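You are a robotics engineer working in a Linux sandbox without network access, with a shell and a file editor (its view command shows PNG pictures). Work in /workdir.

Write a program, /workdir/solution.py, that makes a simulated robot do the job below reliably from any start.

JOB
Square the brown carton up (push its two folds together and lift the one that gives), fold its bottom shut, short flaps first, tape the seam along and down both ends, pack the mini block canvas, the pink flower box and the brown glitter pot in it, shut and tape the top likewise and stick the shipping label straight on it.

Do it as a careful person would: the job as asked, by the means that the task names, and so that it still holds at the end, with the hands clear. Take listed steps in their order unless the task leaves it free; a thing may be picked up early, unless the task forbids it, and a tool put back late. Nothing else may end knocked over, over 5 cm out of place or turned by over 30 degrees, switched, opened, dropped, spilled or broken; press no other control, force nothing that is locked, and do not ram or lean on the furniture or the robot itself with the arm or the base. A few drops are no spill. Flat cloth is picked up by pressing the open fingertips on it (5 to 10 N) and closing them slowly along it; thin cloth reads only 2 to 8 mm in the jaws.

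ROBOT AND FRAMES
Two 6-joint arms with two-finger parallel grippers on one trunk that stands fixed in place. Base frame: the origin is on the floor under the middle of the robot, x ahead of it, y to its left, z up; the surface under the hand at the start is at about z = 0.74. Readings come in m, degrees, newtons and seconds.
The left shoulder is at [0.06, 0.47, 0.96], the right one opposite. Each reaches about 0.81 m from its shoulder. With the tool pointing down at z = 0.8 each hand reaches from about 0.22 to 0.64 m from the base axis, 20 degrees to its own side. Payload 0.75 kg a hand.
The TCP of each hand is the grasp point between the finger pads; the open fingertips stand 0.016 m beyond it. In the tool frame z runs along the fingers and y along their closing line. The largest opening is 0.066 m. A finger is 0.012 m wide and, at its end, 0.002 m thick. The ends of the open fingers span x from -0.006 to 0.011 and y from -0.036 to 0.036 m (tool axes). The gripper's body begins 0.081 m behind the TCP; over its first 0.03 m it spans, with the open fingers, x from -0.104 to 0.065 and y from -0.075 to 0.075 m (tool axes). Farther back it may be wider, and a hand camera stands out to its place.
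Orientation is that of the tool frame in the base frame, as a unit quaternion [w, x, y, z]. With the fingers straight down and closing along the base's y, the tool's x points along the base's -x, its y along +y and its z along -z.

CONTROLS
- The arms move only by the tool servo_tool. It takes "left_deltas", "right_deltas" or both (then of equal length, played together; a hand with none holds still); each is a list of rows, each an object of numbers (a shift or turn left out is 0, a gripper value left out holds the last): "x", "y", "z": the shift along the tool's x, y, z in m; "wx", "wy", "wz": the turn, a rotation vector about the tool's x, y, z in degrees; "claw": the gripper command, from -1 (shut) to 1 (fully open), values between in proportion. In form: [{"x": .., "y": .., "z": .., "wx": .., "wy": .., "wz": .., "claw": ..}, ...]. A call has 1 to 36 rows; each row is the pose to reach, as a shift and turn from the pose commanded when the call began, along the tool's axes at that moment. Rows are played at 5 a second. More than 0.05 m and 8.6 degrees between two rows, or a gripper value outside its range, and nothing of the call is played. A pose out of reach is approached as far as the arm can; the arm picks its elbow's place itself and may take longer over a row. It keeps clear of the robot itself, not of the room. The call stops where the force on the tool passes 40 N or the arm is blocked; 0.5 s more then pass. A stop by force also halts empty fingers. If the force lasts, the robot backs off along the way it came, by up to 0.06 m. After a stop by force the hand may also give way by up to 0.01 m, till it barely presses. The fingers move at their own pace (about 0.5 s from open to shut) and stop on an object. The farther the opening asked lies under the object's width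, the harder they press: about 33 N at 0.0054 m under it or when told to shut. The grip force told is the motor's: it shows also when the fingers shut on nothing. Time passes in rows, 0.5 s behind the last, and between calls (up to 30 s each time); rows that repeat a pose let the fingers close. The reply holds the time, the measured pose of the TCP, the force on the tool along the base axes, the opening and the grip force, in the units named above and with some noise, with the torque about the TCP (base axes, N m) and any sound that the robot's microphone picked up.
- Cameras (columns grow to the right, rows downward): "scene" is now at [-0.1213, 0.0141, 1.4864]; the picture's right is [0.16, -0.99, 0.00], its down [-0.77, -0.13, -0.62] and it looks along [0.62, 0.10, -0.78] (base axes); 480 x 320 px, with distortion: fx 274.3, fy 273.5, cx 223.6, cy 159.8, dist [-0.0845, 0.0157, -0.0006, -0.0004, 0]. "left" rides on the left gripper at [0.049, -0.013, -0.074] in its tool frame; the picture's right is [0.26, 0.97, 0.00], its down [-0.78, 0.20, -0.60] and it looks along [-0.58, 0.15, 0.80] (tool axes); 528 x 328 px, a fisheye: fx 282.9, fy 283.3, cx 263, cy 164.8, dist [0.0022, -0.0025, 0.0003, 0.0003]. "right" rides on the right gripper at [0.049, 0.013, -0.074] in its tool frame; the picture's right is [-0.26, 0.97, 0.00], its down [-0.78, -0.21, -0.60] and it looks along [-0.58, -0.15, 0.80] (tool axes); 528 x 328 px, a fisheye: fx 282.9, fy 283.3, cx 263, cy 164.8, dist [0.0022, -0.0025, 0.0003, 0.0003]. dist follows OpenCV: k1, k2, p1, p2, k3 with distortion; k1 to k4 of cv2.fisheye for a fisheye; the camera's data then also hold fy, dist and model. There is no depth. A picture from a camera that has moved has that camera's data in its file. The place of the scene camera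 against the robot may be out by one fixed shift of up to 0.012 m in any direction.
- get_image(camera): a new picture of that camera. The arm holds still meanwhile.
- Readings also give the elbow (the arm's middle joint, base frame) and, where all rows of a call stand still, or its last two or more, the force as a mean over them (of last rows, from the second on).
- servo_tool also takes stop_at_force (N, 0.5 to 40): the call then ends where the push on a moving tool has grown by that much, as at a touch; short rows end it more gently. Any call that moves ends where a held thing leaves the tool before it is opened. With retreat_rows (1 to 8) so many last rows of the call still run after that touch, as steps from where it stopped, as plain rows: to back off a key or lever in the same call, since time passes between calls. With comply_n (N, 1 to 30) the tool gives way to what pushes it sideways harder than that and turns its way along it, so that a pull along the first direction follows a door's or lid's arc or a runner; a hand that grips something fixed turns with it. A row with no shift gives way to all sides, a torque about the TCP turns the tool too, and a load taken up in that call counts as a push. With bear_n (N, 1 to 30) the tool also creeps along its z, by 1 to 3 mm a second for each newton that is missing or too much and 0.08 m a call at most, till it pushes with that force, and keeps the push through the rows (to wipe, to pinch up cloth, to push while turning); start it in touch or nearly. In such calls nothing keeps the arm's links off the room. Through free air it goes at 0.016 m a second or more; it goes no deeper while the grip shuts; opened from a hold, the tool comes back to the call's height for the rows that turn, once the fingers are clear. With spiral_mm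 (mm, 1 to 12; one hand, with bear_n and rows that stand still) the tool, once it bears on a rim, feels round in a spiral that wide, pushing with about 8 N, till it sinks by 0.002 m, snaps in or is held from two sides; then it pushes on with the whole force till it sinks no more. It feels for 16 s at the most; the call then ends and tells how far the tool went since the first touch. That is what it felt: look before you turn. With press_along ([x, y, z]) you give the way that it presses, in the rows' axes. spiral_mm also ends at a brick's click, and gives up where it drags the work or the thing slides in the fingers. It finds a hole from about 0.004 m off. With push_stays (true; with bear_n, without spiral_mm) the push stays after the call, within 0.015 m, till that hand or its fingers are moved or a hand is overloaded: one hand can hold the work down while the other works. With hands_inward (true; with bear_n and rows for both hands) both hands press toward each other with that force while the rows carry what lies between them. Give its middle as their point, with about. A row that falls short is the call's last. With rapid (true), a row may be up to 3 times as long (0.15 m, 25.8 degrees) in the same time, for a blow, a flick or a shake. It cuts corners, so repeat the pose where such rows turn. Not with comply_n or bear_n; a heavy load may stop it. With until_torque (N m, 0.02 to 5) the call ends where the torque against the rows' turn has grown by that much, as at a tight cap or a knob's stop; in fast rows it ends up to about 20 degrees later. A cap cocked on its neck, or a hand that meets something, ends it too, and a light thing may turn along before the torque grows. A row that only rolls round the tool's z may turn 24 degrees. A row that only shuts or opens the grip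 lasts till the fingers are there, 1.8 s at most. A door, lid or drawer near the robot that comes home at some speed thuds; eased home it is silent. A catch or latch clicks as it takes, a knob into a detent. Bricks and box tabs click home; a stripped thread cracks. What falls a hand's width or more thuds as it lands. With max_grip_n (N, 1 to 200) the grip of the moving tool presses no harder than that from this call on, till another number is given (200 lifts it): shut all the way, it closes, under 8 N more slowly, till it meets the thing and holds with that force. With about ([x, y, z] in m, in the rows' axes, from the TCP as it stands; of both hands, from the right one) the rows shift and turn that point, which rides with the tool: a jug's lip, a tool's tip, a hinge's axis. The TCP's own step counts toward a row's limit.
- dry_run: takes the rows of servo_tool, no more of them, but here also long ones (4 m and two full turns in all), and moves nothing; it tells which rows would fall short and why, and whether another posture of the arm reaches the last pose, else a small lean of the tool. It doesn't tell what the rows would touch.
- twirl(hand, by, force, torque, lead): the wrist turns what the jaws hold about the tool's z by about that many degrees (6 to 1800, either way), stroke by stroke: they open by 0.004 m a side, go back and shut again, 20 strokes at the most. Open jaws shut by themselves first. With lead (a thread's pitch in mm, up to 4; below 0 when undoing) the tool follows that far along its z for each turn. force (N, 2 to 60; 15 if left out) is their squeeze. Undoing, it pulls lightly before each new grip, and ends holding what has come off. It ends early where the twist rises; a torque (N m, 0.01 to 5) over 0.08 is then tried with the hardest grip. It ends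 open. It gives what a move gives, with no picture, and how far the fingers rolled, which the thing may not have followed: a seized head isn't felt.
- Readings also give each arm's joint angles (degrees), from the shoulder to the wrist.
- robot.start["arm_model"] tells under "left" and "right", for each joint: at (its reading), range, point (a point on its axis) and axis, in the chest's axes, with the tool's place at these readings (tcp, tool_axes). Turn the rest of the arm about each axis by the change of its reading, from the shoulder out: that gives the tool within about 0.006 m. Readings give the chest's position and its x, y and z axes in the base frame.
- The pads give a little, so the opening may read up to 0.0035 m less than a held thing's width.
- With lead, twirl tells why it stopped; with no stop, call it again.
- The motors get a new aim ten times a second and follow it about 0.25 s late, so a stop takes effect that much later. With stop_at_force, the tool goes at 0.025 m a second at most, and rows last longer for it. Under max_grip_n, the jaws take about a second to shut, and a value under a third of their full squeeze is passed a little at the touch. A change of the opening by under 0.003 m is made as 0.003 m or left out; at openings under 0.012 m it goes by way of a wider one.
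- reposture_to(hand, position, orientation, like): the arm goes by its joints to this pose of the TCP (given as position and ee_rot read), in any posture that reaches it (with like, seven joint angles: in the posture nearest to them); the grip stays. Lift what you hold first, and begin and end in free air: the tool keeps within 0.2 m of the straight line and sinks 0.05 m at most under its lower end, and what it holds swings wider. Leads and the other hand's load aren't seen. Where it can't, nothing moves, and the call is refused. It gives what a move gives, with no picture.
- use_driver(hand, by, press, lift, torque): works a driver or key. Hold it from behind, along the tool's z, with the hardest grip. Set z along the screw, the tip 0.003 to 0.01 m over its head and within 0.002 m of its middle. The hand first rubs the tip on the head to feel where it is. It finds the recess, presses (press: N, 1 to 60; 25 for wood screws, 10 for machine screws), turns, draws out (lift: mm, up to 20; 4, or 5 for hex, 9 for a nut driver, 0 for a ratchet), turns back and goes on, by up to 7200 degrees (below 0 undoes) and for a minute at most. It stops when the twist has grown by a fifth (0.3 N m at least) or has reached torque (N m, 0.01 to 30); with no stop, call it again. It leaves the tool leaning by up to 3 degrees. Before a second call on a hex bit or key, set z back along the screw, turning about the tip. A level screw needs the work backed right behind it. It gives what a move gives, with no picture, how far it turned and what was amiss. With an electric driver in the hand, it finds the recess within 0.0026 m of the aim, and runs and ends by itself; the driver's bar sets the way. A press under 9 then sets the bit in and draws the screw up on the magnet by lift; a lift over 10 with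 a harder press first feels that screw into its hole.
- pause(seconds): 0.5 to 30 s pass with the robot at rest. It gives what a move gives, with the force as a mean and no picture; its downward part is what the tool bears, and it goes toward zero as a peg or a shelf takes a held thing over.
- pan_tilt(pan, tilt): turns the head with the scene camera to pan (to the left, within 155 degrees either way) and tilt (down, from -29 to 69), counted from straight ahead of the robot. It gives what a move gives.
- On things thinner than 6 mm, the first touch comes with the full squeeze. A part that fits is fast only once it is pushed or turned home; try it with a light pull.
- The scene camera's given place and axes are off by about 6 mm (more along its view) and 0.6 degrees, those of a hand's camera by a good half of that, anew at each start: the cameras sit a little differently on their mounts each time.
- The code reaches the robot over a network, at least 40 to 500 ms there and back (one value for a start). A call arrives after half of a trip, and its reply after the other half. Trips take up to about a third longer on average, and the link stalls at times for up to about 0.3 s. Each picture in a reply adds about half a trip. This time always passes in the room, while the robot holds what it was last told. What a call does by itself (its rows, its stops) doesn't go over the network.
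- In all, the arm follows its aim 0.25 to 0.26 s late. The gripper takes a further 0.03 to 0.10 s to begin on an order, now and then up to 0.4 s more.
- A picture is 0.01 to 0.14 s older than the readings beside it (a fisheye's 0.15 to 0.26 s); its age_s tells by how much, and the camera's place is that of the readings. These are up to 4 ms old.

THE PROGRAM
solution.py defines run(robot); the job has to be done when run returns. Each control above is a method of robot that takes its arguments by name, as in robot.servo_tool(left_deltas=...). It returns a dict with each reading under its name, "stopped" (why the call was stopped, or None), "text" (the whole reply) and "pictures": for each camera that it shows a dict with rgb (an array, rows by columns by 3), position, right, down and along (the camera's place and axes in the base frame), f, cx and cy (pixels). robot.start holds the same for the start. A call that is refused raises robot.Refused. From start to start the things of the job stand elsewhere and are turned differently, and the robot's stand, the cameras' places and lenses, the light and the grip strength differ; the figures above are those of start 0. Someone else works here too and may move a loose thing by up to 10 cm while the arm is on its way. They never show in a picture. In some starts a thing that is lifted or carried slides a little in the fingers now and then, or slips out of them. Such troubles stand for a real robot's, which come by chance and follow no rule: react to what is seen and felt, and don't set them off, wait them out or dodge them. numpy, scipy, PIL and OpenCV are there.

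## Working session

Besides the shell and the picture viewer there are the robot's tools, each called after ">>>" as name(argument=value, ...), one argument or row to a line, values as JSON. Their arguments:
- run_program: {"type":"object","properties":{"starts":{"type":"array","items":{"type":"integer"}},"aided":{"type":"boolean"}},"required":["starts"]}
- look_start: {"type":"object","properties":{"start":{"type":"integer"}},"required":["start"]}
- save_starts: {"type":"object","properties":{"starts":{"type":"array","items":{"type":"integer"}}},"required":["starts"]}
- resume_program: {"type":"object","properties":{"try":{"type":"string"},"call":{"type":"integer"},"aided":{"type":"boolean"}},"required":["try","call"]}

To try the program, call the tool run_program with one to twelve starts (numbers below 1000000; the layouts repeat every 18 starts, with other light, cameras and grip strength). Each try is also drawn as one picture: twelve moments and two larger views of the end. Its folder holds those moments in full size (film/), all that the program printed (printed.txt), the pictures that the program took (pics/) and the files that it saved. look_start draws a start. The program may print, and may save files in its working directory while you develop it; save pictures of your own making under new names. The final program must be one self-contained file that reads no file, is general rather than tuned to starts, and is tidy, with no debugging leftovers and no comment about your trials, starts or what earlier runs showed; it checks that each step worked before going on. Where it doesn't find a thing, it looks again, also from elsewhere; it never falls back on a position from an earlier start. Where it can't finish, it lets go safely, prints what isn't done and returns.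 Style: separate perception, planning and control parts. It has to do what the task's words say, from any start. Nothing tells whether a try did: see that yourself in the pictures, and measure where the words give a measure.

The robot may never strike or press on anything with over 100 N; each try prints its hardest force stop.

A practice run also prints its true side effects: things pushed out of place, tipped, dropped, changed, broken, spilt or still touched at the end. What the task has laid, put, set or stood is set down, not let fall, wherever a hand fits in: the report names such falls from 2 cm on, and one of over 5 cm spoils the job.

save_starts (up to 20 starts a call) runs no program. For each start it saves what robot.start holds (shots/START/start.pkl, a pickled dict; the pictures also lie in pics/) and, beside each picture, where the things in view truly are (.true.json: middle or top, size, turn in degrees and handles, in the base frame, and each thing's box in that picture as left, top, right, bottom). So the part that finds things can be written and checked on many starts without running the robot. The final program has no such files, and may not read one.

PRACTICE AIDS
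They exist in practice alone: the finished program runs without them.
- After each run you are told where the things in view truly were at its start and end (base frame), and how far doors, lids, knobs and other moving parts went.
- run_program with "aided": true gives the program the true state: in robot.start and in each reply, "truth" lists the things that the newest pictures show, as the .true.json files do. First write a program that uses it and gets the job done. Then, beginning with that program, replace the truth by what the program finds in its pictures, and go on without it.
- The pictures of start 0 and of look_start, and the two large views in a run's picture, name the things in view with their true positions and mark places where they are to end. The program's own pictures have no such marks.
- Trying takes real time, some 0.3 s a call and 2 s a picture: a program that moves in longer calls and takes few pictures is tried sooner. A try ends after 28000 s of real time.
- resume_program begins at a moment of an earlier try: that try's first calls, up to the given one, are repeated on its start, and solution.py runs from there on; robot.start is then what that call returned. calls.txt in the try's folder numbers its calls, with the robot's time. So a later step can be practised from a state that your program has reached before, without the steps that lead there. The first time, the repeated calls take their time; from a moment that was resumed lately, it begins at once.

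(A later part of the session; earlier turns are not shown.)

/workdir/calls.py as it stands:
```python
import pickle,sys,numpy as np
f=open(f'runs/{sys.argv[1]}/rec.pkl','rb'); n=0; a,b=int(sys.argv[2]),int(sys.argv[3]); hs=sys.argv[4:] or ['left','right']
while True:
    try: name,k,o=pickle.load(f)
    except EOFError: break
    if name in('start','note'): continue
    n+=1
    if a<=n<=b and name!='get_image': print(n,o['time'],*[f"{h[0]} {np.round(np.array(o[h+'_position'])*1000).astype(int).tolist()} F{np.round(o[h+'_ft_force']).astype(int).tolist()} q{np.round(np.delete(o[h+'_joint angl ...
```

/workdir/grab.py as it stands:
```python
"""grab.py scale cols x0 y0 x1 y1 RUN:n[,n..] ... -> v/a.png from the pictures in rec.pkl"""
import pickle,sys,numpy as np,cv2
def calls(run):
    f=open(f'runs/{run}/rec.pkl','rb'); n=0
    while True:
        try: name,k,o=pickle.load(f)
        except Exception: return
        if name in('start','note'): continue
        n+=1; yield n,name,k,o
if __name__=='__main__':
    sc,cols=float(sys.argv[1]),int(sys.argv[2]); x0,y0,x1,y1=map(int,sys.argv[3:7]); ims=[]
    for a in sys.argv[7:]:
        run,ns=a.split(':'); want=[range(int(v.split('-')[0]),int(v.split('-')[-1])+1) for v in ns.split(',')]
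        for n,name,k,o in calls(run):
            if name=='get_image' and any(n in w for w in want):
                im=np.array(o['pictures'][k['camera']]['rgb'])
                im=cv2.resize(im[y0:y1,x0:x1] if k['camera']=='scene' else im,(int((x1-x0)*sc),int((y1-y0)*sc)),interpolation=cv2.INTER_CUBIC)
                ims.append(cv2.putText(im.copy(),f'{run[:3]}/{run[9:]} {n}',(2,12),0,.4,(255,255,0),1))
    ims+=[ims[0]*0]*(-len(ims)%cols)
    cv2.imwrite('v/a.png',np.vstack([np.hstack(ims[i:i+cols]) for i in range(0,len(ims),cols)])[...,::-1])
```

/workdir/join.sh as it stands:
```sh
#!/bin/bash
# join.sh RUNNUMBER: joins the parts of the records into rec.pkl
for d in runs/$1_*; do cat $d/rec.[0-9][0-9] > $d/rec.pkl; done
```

```bash
cd /workdir && ./join.sh 139 >/dev/null 2>&1; python3 calls.py 139_start68 409 421 left | cut -c1-110; grep -A4 "call 414" runs/139_start68/log.txt | tail -4 | cut -c1-100; python3 calls.py 139_start65 599 608 right | cut -c1-110; grep -A14 "n=577" runs/139_start65/log.txt | grep -i "gun" | cut -c1-100; python3 grab.py 0.8 4 0 0 480 320 139_start68:410 139_start65:600
```

```text
409 798.1 l [282 223 860] F[0 1 4] q[52 4 128 -9 41 36] g66 
411 800.1 l [322 208 801] F[-4 5 4] q[48 18 122 -10 32 34] g66 
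412 801.9 l [326 209 769] F[1 0 9] q[47 23 123 -12 26 36] g65 
413 807.9 l [322 208 765] F[1 -2 2] q[48 24 123 -12 26 36] g0 
414 809.2 l [322 209 765] F[-2 2 -1] q[48 24 123 -12 26 36] g59 stopped in row 1 (left
415 810.5 l [323 209 764] F[3 -1 6] q[48 24 123 -13 25 36] g66 
416 812.1 l [322 209 833] F[0 0 -7] q[48 13 121 -9 38 31] g66 
417 814.4 l [300 301 996] F[6 -6 -1] q[39 -23 128 -7 56 15] g66 
419 817.3 l [252 158 859] F[-3 7 2] q[63 10 120 -12 44 52] g66 
421 819.3 l [293 145 799] F[-5 6 3] q[58 22 115 -12 36 46] g66 
   see n=418 canvas [0.311 0.139] -17 s0.81 err[1. 0. 0.] 2
   see n=420 canvas* [0.313 0.139] -19 s0.85 err[3. 0. 0.] -0
   see n=430 canvas [0.333 0.015] -1 s0.72 err[2. 0. 0.] 0
   choose 0.87 [0, 12] 0s
599 1297.5 r [304 -566 835] F[1 -2 4] q[-42 -2 151 61 32 -118] g66 
601 1300.1 r [405 -542 798] F[-7 1 4] q[-24 15 138 84 23 -126] g53 
602 1302.2 r [412 -539 762] F[-9 3 19] q[-24 24 138 107 26 -149] g53 
603 1303.3 r [411 -539 762] F[1 0 -5] q[-24 24 138 106 26 -148] g53 
604 1304.6 r [410 -541 763] F[-1 1 1] q[-25 24 138 104 25 -148] g22 stopped in row 1 (righ
605 1306.1 r [410 -541 763] F[-1 1 0] q[-25 24 138 104 25 -148] g22 
606 1307.6 r [412 -539 763] F[1 -2 1] q[-24 24 138 105 25 -148] g22 
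607 1309.3 r [408 -539 791] F[8 -4 -13] q[-24 17 138 88 23 -129] g22 
   gun slip [-1. 18.  0.] 5 true lean 13 [ -7.  -2. -11.]
   see n=589 pe gun [ 0.438 -0.55 ] 11 s0.69 err[7. 7. 0.] 0
   see n=598 pe gun [ 0.438 -0.55 ] 11 s0.70 err[7. 7. 0.] 0
   see n=600 pe gun* [ 0.45  -0.548] 11 s0.83 err[19.  9.  0.] 0
   gun slip [-5.  0.  1.] 5 true lean 2 [-13.  -5.  -6.]
   gun slip [-3.  1. -1.] 0 true lean 3 [2. 5. 3.]
```

View /workdir/v/a.png

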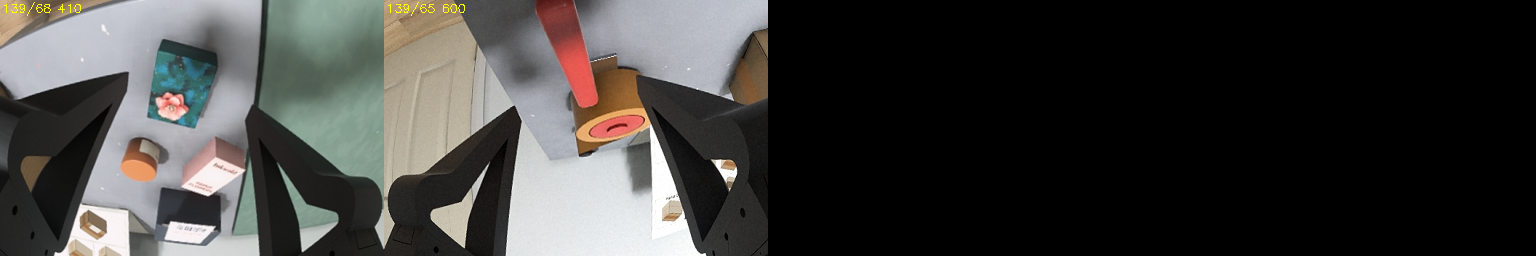

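```bash
cd /workdir && cat mk.sh && wc -l src/*.py
```

```text
#!/bin/bash
# mk.sh [dev files] : src/*.py (+ dev files) -> solution.py
cd /workdir; : > solution.py; first=1
for f in src/base.py src/things.py src/sight.py src/route.py src/ways.py src/bot.py src/job.py "$@"; do
  [ -f $f ] || continue; [ $first = 1 ] || printf '\n\n' >> solution.py; first=0; cat $f >> solution.py; done; python3 -m py_compile solution.py
python3 /workdir/chk.py
   258 src/base.py
   198 src/bot.py
   777 src/job.py
   162 src/route.py
   398 src/sight.py
   285 src/things.py
   522 src/ways.py
  2600 total
```

```bash
cd /workdir && cat src/job.py
```

```text
# ======================================================================================
# The job
# ======================================================================================

# Where each hand's camera looks at the flat carton from, and how the hand is rolled, to show the errors of all joints.
CALIBRATION_EYES = {
    "right": [((0.27, -0.40, 1.03), 60), ((0.25, -0.32, 0.98), -60), ((0.24, -0.16, 0.99), 60), ((0.48, -0.21, 1.0), 30),
              ((0.45, -0.15, 1.04), -30), ((0.33, -0.25, 1.1), 0), ((0.42, -0.45, 0.98), 0), ((0.46, -0.45, 0.93), -60)],
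    "left": [((0.32, 0.15, 0.99), -60), ((0.39, 0.09, 1.06), -60), ((0.23, 0.04, 1.0), -60), ((0.24, 0.01, 1.03), 60),
             ((0.34, 0.05, 1.0), 0), ((0.51, 0.10, 0.99), 30), ((0.42, 0.10, 0.95), -30), ((0.30, 0.10, 1.12), 90)]}
MIDDLE = vec(0.48, -0.15, TABLE)
TRIES = 5
MISHAPS = Trouble, ValueError, LookupError, cv2.error  # the latter come of pictures that show nothing to work on


class Worker:
    """Looks for things, and takes the hands along plans."""

    def __init__(self, robot):
        self.bot = Bot(robot)
        self.planner = Planner(self.bot.arms)
        self.table, self.head, self.things, self.pot_fell = {}, np.zeros(6), {}, False

    @property
    def carton(self):
        return self.things[CARTON]

    def note(self, name, thing):
        self.things[name] = thing
        self.planner.things[name] = thing.blocks()
        return thing

    def shot(self, camera):
        view = self.bot.picture(camera)
        if camera in HANDS:
            return Shot(view.on_arm(self.bot.arms[camera]), self.table[camera])
        arms = [self.planner.body(hand, self.bot.posture(hand), self.bot.gap(hand)) for hand in HANDS]
        return Shot(view.moved(self.head), self.table[camera], arms)

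    def spot(self, name, shot, span=0.12, turn=24):
        """The thing if the shot shows it, else None."""
        if name == POT and self.pot_fell and shot.view.fisheye:
            thing, score = locate_fallen(shot, self.things[name], span)
        else:
            thing, score = locate(shot, self.things[name], span, turn)
        return self.note(name, thing) if score > 0.3 else None

    def find(self, name, span=0.12, turn=24):
        """Looks for a thing with the head, then with the hands out of the way, then with the hands' cameras."""
        if self.spot(name, self.shot("scene"), span, turn):
            return self.things[name]
        self.park()
        if self.spot(name, self.shot("scene"), max(span, 0.3), 90):
            return self.things[name]
        for hand, x in itertools.product(HANDS, (0.3, 0.45)):
            pose = looking(hand, vec(x, 0.3 * SIDE[hand] - 0.1, 1.12), at_height(self.things[name].p, TABLE))
            if hand in self.table and self.planner.worth([leg(**{hand: pose})]) > 0:
                self.go(hand, [pose])
                pale = [self.things[other] for other in (LEAFLET, LABEL) if other != name and other in self.planner.things]
                found = self.spot(name, self.shot(hand).without(pale), 0.25, 90)
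                self.park(hand)
                if found:
                    return found
        raise Trouble(f"the {name} is nowhere to be seen")

    def sure(self, thing, *rivals):
        """How far the head's picture shows a thing rather than any of its rivals."""
        shot = self.shot("scene").masked(thing.colour)
        return min(favours(shot, thing, rival) for rival in rivals)

    def recognise(self, *cartons):
        """Looks which of these the carton is like now; in doubt it has the side up that it should."""
        shot, up = self.shot("scene"), self.carton.up
        fits = [locate(shot, carton, 0.12, 32) for carton in cartons]
        return self.note(CARTON, max(fits, key=lambda fit: fit[1] + 0.06 * (up in ("front", "top") and fit[0].up == up))[0])

    def back_off(self, hand, *offsets):
        """Shifts a hand as far as it reaches."""
        with contextlib.suppress(Trouble):
            self.bot.shift(hand, *offsets, step=0.015)

    def lift_out(self):
        """If the right hand reaches down into the carton, takes it straight up out of it."""
        aim, box = self.bot.aim("right"), self.carton.blocks()[0]
        if aim.R[2, 2] < -0.85 and box.distance(aim.p[None])[0] < 0:
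            if not len(self.planner.load["right"]):
                self.bot.grip("right", OPEN)
            self.back_off("right", Z * (corners(box)[:, 2].max() + 0.06 - aim.p[2]))

    def let_go(self):
        """Takes the empty hands off whatever they touch, and parks them."""
        hands = [hand for hand in HANDS if not len(self.planner.load[hand])]
        for hand in hands:
            if self.planner.clearance(hand, [self.bot.posture(hand)], OPEN) < 0.015:
                back = -self.bot.aim(hand).R[:, 2] * 0.03
                self.back_off(hand, back + Z * 0.005, back + Z * 0.06)
        self.park(*hands)

    def go(self, hand, poses):
        """Takes the hand round all things to the first of the poses, in a posture that suits the others too."""
        bot, planner = self.bot, self.planner
        end, gap = planner.track(hand, poses, bot.posture(hand)).joints[0], poses[0].gap
        other = planner.body(OTHER[hand], bot.posture(OTHER[hand]), OPEN)
        bot.mind_wrist(hand)
        for again in range(6 if bot.arms[hand].margin(end) > -2 else 0):
            why = bot.travel(hand, planner.route(hand, bot.posture(hand), end, OPEN if gap is None else gap, other), gap)
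            if not why and np.abs(bot.readings(hand) + bot.arms[hand].offset - end).max() < 8:
                return
            bot.resync(hand)
            if again % 2 and not bot.now["stopped"] and planner.clearance(hand, [bot.posture(hand), end], OPEN) > 0.06:
                with contextlib.suppress(Trouble):
                    bot.swing_to(hand, end)
        raise Trouble(f"the {hand} hand does not get to {np.round(poses[0].p, 2)}")

    def park(self, *hands):
        for hand in hands or HANDS:
            if np.linalg.norm(self.bot.aim(hand).p - HOME[hand].p) > 0.01:
                self.go(hand, [HOME[hand]])

    def approach(self, plan):
        for hand, poses in joined(plan).items():
            self.go(hand, poses)

    def follow(self, plan, **options):
        """Takes the hands through the legs of a plan."""
        for ways, pace in plan:
            why = self.bot.move(**ways, **pace, **options)
            if why:
                raise Trouble(f"a hand was stopped ({why})")

    def choose(self, options, make, ignore=()):
        """The plan for the best of the options."""
        value, arguments = self.planner.best(options, make, ignore)
        if value < -0.5:
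            raise Trouble("the hands have no room or no reach for it")
        return arguments

    def begin(self, name, make):
        """Brings the hands to the start of the plan make(thing), and returns the plan unless the thing has moved meanwhile."""
        for _ in range(4):
            old = self.find(name)
            self.approach(make(old))
            thing = self.spot(name, self.shot("scene")) or old
            if moved(old, thing) < 0.012:
                return make(thing)
            self.park()
        raise Trouble(f"the {name} keeps moving")


class Job(Worker):
    """The steps of the job; each ends with a check that it has worked."""

    def __init__(self, robot):
        super().__init__(robot)
        self.slip = self.gun_home = self.taken = self.label_skew = None
        self.gape = self.drift = self.sidestep = self.pry = self.slack = self.easy_gap = 0.0
        self.failures, self.shown = 0, {}

    def attempt(self, step, *arguments):
        """Does a step, and again after a failure, from hands that are empty and clear."""
        for self.failures in range(TRIES):
            try:
                return step(*arguments)
            except MISHAPS as trouble:
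                last = trouble
                self.recover()
        raise last

    @property
    def aside(self):
        """Once a step has failed twice, it is aimed a little to either side."""
        return (0, 0, 0.007, -0.007, 0)[self.failures]

    def recover(self):
        for action in (self.withdraw_gun, self.lift_out, self.put_item_back, self.let_go, self.put_gun_back, self.park,
                       lambda: self.find(CARTON, 0.25, 56)):
            with contextlib.suppress(*MISHAPS):
                action()

    def look_round(self):
        """Finds the things on the table, and how the arms and the cameras are off."""
        self.bot.call("pan_tilt", pan=-10, tilt=48)
        self.planner.things["unseen"] = [Block.spanning((0.62, -1, 0), (1, 1, 1.0)), Block.spanning((0, -1, 0), (1, 1, 0.84))]
        self.park()
        self.table["scene"] = table_colour([self.bot.picture("scene")])
        self.things = {CARTON: Flat(MIDDLE, 90), GUN: Gun.lying(MIDDLE - Y * 0.33, 0),
                       LABEL: Label(at_height(MIDDLE + Y * 0.3, Label.FED), 0), LEAFLET: Leaflet(MIDDLE + X * 0.18, 0)}
        self.things.update({name: Item(MIDDLE + Y * 0.25, 0, name) for name in ITEMS})
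        self.spot(LEAFLET, self.shot("scene"), 0.22, 32)
        self.calibrate()
        shot = self.shot("scene")
        self.spot(LEAFLET, shot)
        for name in (GUN, LABEL) + ITEMS:
            if not self.spot(name, shot, 0.3, 90 if name in ITEMS else 60):
                self.find(name, 0.4, 90)
        del self.planner.things["unseen"]

    def calibrate(self):
        for _ in range(3):
            flat, views = self.find(CARTON, 0.26, 60), {hand: [] for hand in HANDS}
            for hand, eyes in CALIBRATION_EYES.items():
                for eye, roll in eyes:
                    pose = looking(hand, vec(*eye), flat.p, roll)
                    if self.planner.worth([leg(**{hand: pose})], ("unseen",)) > 0:
                        self.go(hand, [pose])
                        views[hand].append(self.bot.picture(hand))
                self.park(hand)
                self.table[hand] = table_colour(views[hand])
            scene = Shot(self.bot.picture("scene"), self.table["scene"])
            if moved(flat, self.find(CARTON)) < 0.005:
                shots = {hand: [Shot(view, self.table[hand]) for view in views[hand]] for hand in HANDS}
                arms, head, fit = calibrate(flat, scene, shots)
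                if fit > 0.55:
                    self.bot.arms.update(arms)
                    self.head = head
                    return
        raise Trouble("the cameras' pictures do not agree")

    def make_room(self):
        """Moves things that are in the way, and slides the flat carton to where both hands get at its folds."""
        if crowded(self.find(GUN, turn=60)):
            self.take_gun()
            self.put_gun_back()
        for _ in range(4):
            flat = self.find(CARTON)
            goal, room = clearing(self.planner, flat, [self.find(name, turn=90) for name in ITEMS])
            blocking = [self.things[name] for name in ITEMS if leeway(self.things[name], *room) < 0.008]
            for item in sorted(blocking, key=lambda item: -item.p[1]):
                self.move_item("left", item.name, [(cost, p, yaw) for cost, p, yaw in OUT_OF_THE_WAY
                                                   if leeway(item._replace(p=p, yaw=yaw), *room) > 0.025])
            if moved(flat, goal) > 0.01:
                self.drag_carton(goal)
            elif not blocking:
                return

    def drag_carton(self, goal):
        """One hand hardly turns the carton as it slides it, so for a turn both take part if they can."""
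        turn = abs(wrap(goal.yaw - self.carton.yaw))
        options = [(lean / 100 + 0.5 * (turn > 12), lean, {"right": 0.0}) for lean in (0, 6, 12)]
        if turn > 12 and isinstance(self.carton, Flat):
            options += [(0, 12, {"left": spot, "right": spot - 0.23}) for spot in (0.13, 0.155)]
        how = self.choose(options, lambda *how: dragging(self.carton, goal, *how), (CARTON, "table"))
        self.follow(self.begin(CARTON, lambda carton: dragging(carton, goal, *how))[1:])
        self.note(CARTON, goal)
        self.park()
        self.find(CARTON)

    def take_item(self, hand, name, how_for):
        """Grips an item; how_for(item) tells how, and that is returned."""
        for _ in range(4):
            old = self.find(name, turn=90)
            how = how_for(old)
            self.approach(picking(hand, old, *how))
            item = self.spot(name, self.shot(hand), 0.035, 12)
            if item and item.tipped == old.tipped and moved(old, item) < 0.02:
                self.follow(picking(hand, item, *how)[1:])
                self.bot.grip(hand, 0.0, 7, item.squeeze)
                if self.holds(hand, item):
                    grasp = grasp_of(item, *how)._replace(gap=None)
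                    self.taken = hand, item, grasp
                    self.planner.load[hand] = (corners(item.blocks()[0]) - grasp.p) @ grasp.R
                    del self.planner.things[name]
                    return how
                self.release(hand)
            self.park(hand)
        raise Trouble(f"the {hand} hand gets no hold of the {name}")

    def holds(self, hand, item):
        return abs(self.bot.gap(hand) + 0.002 - item.size[1]) < 0.007

    def release(self, hand, rise=0.07):
        self.taken, self.planner.load[hand] = None, np.zeros((0, 3))
        self.bot.grip(hand, OPEN, 4)
        self.bot.shift(hand, Z * rise, step=0.018)

    def put_item_back(self):
        """If a hand was stopped with an item, sets that down where it was taken."""
        if self.taken:
            hand, item, grasp = self.taken
            self.bot.call("pause", seconds=1.0)
            if self.bot.gap(hand) > 0.02:
                self.go(hand, [shifted(grasp, Z * 0.048)])
                self.follow([leg(**{hand: grasp}, step=0.012, hold=2)])
            elif item.name == POT:
                self.pot_fell = True
            self.note(item.name, item)
            self.release(hand)

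    def move_item(self, hand, name, places):
        goals = []

        def how_for(item):
            value, (goal, *how) = moving(self.planner, hand, item, places)
            if value < -0.5:
                raise Trouble(f"the {hand} hand has no room or no reach for the {name}")
            goals.append(goal)
            return how

        how = self.take_item(hand, name, how_for)
        self.follow(carrying(hand, self.things[name], goals[-1], *how))
        self.note(name, goals[-1])
        self.release(hand)
        self.park(hand)

    def square(self):
        """Squares the carton up. After a failure it is first pressed flat again, and the right fold is met higher or lower."""
        if self.failures:
            self.gape = max(self.gape, 0.0022 * (self.carton.angle > 0))
            self.drag_carton(Flat(at_height(self.carton.p + Y * 0.03 * sin(self.carton.angle), TABLE), self.carton.yaw))
        self.make_room()
< truncated lines 311-474 >
...s(3))
                stopped = self.bot.shift("right", Z * 0.035, step=0.012, hold=1)
                self.look_at_gun()
                if not stopped and self.slip[0] < 0.009 and self.has_gun(self.shot("right")):
                    return
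                self.lay_gun(gun)
            self.park("right")
        raise Trouble("the right hand gets no hold of the tape gun")

    def lay_gun(self, place):
        if self.bot.gap("right") > 0.01:
            self.approach(laying_down(place, *self.slip))
            self.look_at_gun()
            plan = laying_down(place, *self.slip)
            self.follow(plan[:2])
            self.carry_gun(None)
            self.follow(plan[2:], despite=SPRINGING)
            self.note(GUN, place)
        self.carry_gun(None)
        self.note(GUN, self.things[GUN])
        self.bot.grip("right", 0.053, 3)
        self.back_off("right", Z * 0.1)

    def withdraw_gun(self):
        """If the hand was stopped with the gun at the carton, draws it off until the tape tears; the other holds on."""
        if self.slip is not None:
            s, z = self.roller()
            if abs(s) < END + 0.04 and -0.08 < z < 0.03:
                if not self.bot.push["left"].any():
                    with contextlib.suppress(Trouble):
                        self.follow(pressing_corner(self.carton))
                out = self.carton.along * np.sign(s)
                for by in (out * 0.03 * (z < 0), Z * (max(0.0, -z) + 0.06), Z * 0.03 - out * 0.13):
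                    self.back_off("right", by)

    def put_gun_back(self):
        """Lays the gun where it lay; while the carton has yet to be turned over, no nearer to it than leaves room for that."""
        if self.slip is None:
            return
        aside = np.clip(self.gun_home.p[1] + 0.5, 0, 0.08) if self.carton.up != "top" else 0.0
        place = self.gun_home.nudged((0, -aside, 0))
        for _ in range(3):
            if self.slip is not None:
                self.lay_gun(place)
            self.park("right")
            gun = self.find(GUN, turn=60)
            if apart(gun.p, place.p) < 0.03 and abs(wrap(gun.yaw - place.yaw)) < 18:
                return
            self.take_gun()
        raise Trouble("the tape gun is not back in its place")

    def roll(self, places, step=0.006):
        """Takes the gun's roller through places; returns what was heard meanwhile."""
        self.bot.listen()
        aimed = self.carton._replace(p=self.carton.at(-self.slack, self.sidestep - self.drift, 0))
        poses = [rolling(aimed, Gun.held(*self.slip, self.pry), *place) for place in places]
        self.follow([leg(right=poses, step=step, turn=4, hold=2)])
        return self.bot.listen()

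    def gun_at(self, pose):
        return Gun.held(*self.slip, self.pry).placed(pose.p, pose.R)

    def roller(self):
        """How far along the seam and above the lid the gun's roller is, going by the arm's readings."""
        p = self.gun_at(self.bot.where("right")).at(Gun.ROLLER) - self.carton.at(0, 0, LID)
        return p @ self.carton.along, p[2]

    def steer(self):
        """Looks how far across the seam the roller is from where it is aimed, to allow for that from now on."""
        shot = self.shot("right")
        if self.roller()[1] > 0 and not self.has_gun(shot):
            raise Trouble("the tape gun has slipped in the hand")
        aimed = (self.gun_at(self.bot.aim("right")).at(Gun.ROLLER) - self.carton.p) @ np.cross(self.carton.along, Z)
        seen = off_seam(shot, self.carton, self.gun_at(self.bot.where("right")))
        self.drift += np.clip(seen - aimed - self.drift, -0.012, 0.012)

    def roll_up(self):
        """Presses the roller on the right end until tape is heard to come off, and rolls up step by step.

        Where the gun gives, the hand follows up to keep its push.
        """
        self.roll(TAPE_WAY["come"], 0.015)
        heard = ""
        for way in ("touch", "insist", "climb"):
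            for s, *rest in TAPE_WAY[way]:
                if way != "insist" or "rip" not in heard:
                    heard += self.roll([(s + np.clip(ROLLED + self.roller()[0] - 0.008, 0, 0.008), *rest)])
        if (self.bot.where("right").p - self.bot.aim("right").p) @ self.carton.along > 0.025:
            raise Trouble("the carton gives way to the tape gun")

    def start_strip(self):
        """Rolls up the right end and onto the lid; again, more to one side, unless the tape is heard to run over the edge."""
        for self.sidestep in (0.0, -0.007, 0.007):
            self.roll_up()
            heard = self.roll(TAPE_WAY["mount"])
            if "rip" in heard and "snap" not in heard:
                return
            self.roll(TAPE_WAY["hover"][-1:], 0.015)
            self.steer()
        raise Trouble("the tape does not stick")

    def pried(self):
        """By how many degrees the gun has turned in the hand, going by how far it has forced the jaws open."""
        return max(0.0, self.bot.gap("right") - self.easy_gap) * Gun.PRYING

    def roll_along(self, places):
        """Rolls along the seam, allowing for how far the gun hangs back."""
        self.pry = -np.clip(self.pried() - 1.35, 0, 7)
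        self.steer()
        self.roll(places)

    def follow_up(self):
        """Keeps the push on the left end where the gun gives: the hand rolls as far as its jaws are pried, else it shifts."""
        lever = 0.0016
        give = self.pry * lever + self.slack + np.clip(ROLLED - self.slack - self.roller()[0], -2 * lever, 6 * lever)
        self.pry = np.clip(give / lever, 0, min(self.pried() + 3, MOST_PRY))
        self.slack = np.clip(give - self.pry * lever, 0, 0.01)

    def roll_down(self):
        """Rolls down the left end step by step.

        That is done again until tape is heard to come off all the way, and from lower if the roller hung on the edge.
        """
        options = [(0, 18), (0.1, 22), (0.3, 26), (0.5, 30), (0.8, 34)]
        tilt, = self.choose(options, lambda tilt: taping(self.carton, self.slip, tilt), (CARTON,))
        self.pry = top = 0.0
        for again in range(4):
            way = descent(tilt, self.pried(), top)
            if again:
                self.roll([(way[0][0], self.roller()[1], *way[0][2:])])
            self.roll(way[:3])
            heard = ""
            for k in range(3, len(way)):
                self.follow_up()
                heard += self.roll([descent(tilt, self.pried(), top)[k]])
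            if self.roller()[1] > -0.036:
                top, self.slack = way[2][1] - 0.007, 0.0
            elif again and "rip" in heard:
                return
            self.steer()

    def lay_tape(self):
        """Rolls tape up the right end, along the seam and down the left end, while the left hand holds the carton."""
        if moved(self.carton, self.find(CARTON)) > 0.03:
            raise Trouble("the carton has moved under the hand")
        self.approach(taping(self.carton, self.slip))
        self.pry = self.slack = self.drift = self.sidestep = 0.0
        self.roll(TAPE_WAY["hover"], 0.015)
        self.easy_gap = self.bot.gap("right")
        self.look_at_gun()
        self.steer()
        self.start_strip()
        self.bot.shift("left", Z * 0.03 + self.carton.along * 0.015, step=0.01)
        self.follow([leg(left=holding_corner(self.carton, 0.03))])
        for place in TAPE_WAY["cross"]:
            self.roll_along([place])
        self.look_at_gun()
        self.follow(pressing_corner(self.carton))
        self.roll_along(TAPE_WAY["round"])
        self.roll_down()
        self.cut_tape()
        self.back_off("left", Z * 0.025 + self.carton.along * 0.02)
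        self.park("left")

    def cut_tape(self):
        """Raises the gun's handle until its blade is heard to cut, and takes the gun away."""
        with contextlib.suppress(Trouble):
            for place in TAPE_WAY["cut"]:
                if "snap" in self.roll([place]):
                    break
        self.pry = self.slack = self.drift = self.sidestep = 0.0
        self.roll(TAPE_WAY["leave"], 0.015)

    def is_taped(self):
        """Whether the flaps stay shut, and tape shows all along the seam and on both ends."""
        carton, across = self.find(CARTON), np.cross(self.carton.along, Z)
        shot = self.shot("scene")
        found = [taped(shot, np.array([carton.at(s, 0, LID) for s in np.linspace(-0.1, 0.1, 11)]), across)]
        options = [(abs(far - 0.14) + abs(high - 0.06), far, high) for far in (0.14, 0.11, 0.17) for high in (0.06, 0.1, 0.14)]
        for hand in HANDS:
            self.approach(at_tails(carton, hand, *self.choose(options, lambda *how: at_tails(carton, hand, *how))))
            tail = np.array([carton.at(SIDE[hand] * END, 0, LID - z) for z in np.arange(0.012, 0.08, 0.006)])
            found.append(taped(self.shot(hand), tail, across))
            self.park(hand)
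        length = 7 if self.failures < 2 else 5
        return found[0].min() > 0.2 and all(tail[:2].min() > 0.35 and tail[:length].min() > 0.13 for tail in found[1:])

    def tape(self):
        self.straighten(TAPING)
        self.hold_shut()
        self.take_gun()
        self.lay_tape()
        self.put_gun_back()
        if not self.is_taped():
            raise Trouble("the tape is not all on")

    def is_packed(self, name):
        """Whether the right hand's camera sees more of an item's colour in the carton than before."""
        carton = self.find(CARTON)
        self.approach(over_opening(carton))
        shot = self.shot("right")
        self.park("right")
        shown = {item: area_inside(shot, carton, self.things[item].colour) for item in ITEMS}
        packed = shown[name] > self.shown.get(name, 0.0) + 0.0011
        if packed:
            self.shown = shown
        return packed

    def free_item(self, name):
        """If the left hand has no room at an item, moves its nearest neighbour away; and takes it off the carton's place."""
        item, things = self.find(name, turn=90), self.planner.things
        if self.planner.best(grasp_options(item), lambda *how: picking("left", item, *how), (name,))[0] < 0.1:
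            neighbours = [other for other in (CARTON, *ITEMS) if other != name and other in things]
            nearest = min(neighbours, key=lambda other: nearness(item.blocks(), things[other]))
            if nearest == CARTON:
                self.shift_carton("top", away_from(item))
            else:
                self.move_item("left", nearest, OUT_OF_THE_WAY)
        if nearness(item.blocks(), WORK_ROOM) < 0:
            self.move_item("left", name, OUT_OF_THE_WAY)

    def pack(self, name):
        """The left hand passes an item on by way of the table, and the right one sets it into the carton."""
        def how_for(item):
            turn = 15 - item.yaw if item.round else 180 * round((15 - item.yaw) / 180)
            return self.choose([(0, turn, STOWING_LEAN)], lambda *how: picking("right", item, *how), ITEMS)

        if self.failures:
            if self.is_packed(name):
                self.planner.things.pop(name, None)
                return
            self.free_item(name)
        self.straighten(PACKING)
        for other in ITEMS:
            if other != name and other in self.planner.things and nearness(self.find(other, turn=90).blocks(), RELAY_ROOM) < 0:
                self.move_item("left", other, OUT_OF_THE_WAY)
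        self.move_item("left", name, relays(self.planner, self.things[name]))
        self.take_item("right", name, how_for)
        start = self.bot.aim("right")
        self.follow([leg(right=shifted(start, Z * 0.04), step=0.012),
                     leg(right=start._replace(p=at_height(start.p, self.carton.p[2] + LEGS + 0.06)))])
        plan = stowing(self.find(CARTON), self.things[name], self.aside)
        self.follow(plan)
        self.release("right", (plan[0].ways["right"][0].p - self.bot.aim("right").p)[2])
        if not self.is_packed(name):
            raise Trouble(f"the {name} is not seen in the carton")

    def grip_label(self, skew):
        """Grips the label's free end; less far in if the jaws have caught the feeder's edge as well."""
        self.follow(self.begin(LABEL, lambda label: taking_label(label, skew))[1:2])
        for bite in LABEL_BITES:
            self.follow(taking_label(self.things[LABEL], skew, bite)[2:3], despite=SPRINGING)
            self.bot.grip("left", 0.0, 4)
            if self.bot.gap("left") < 0.0022:
                return self.things[LABEL]
            self.bot.grip("left", 0.018)
        raise Trouble("the jaws do not get the label alone")

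    def take_label(self):
        self.straighten(LABELLING)
        label = self.find(LABEL)
        skew, = self.choose([(k / 10, -7.5 * k) for k in range(6)], lambda skew: taking_label(label, skew), (LABEL,))
        label = self.grip_label(skew)
        self.follow(taking_label(label, skew)[3:], despite=SPRINGING)
        if locate(self.shot("scene"), label, 0.02, 8)[1] > 0.3:
            raise Trouble("the label is still on its feeder")
        hanging = [heading(label.yaw) * far + heading(label.yaw + 90) * side - Z * sag
                   for side in (-0.04, 0.04) for far, sag in ((0.05, 0.03), (0.1, 0.0), (0.08, 0.07))]
        self.label_skew, self.planner.load["left"] = skew, np.array(hanging) @ self.bot.aim("left").R

    def stick_label(self):
        if self.label_skew is not None:
            plan = self.begin(CARTON, lambda carton: labelling(label_on(carton), self.label_skew))
            self.label_skew, self.planner.load["left"] = None, np.zeros((0, 3))
            self.follow(plan, despite=SPRINGING)
        self.park()
        carton = self.find(CARTON)
        self.note(LABEL, label_on(carton))
        label = self.spot(LABEL, self.shot("scene"), 0.04, 20)
        if not label or abs(wrap(label.yaw - carton.yaw)) > 6:
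            raise Trouble("the label is not seen straight on the carton")

    def steps(self):
        """Each step: what it is called, its method and its arguments."""
        def shutting(end):
            return [(f"fold the short {end} flaps", self.fold_short_flaps), (f"fold the long {end} flaps", self.fold_long_flaps),
                    (f"tape the {end}", self.tape)]

        return [("find the things", self.look_round), ("square the carton up", self.square),
                ("stand it bottom up", self.turn_up, "bottom"), *shutting("bottom"), ("turn it over", self.turn_up, "top"),
                *((f"pack the {name}", self.pack, name) for name in ITEMS), *shutting("top"),
                ("take the label", self.take_label), ("stick the label on", self.stick_label)]


def run(robot):
    job = Job(robot)
    steps = job.steps()
    for k, (_, *step) in enumerate(steps):
        try:
            job.attempt(*step)
        except MISHAPS as trouble:
            print(f"Stopped, because {trouble}. Not done: " + ", ".join(words for words, *_ in steps[k:]) + ".")
            return
    print("The job is done.")
```

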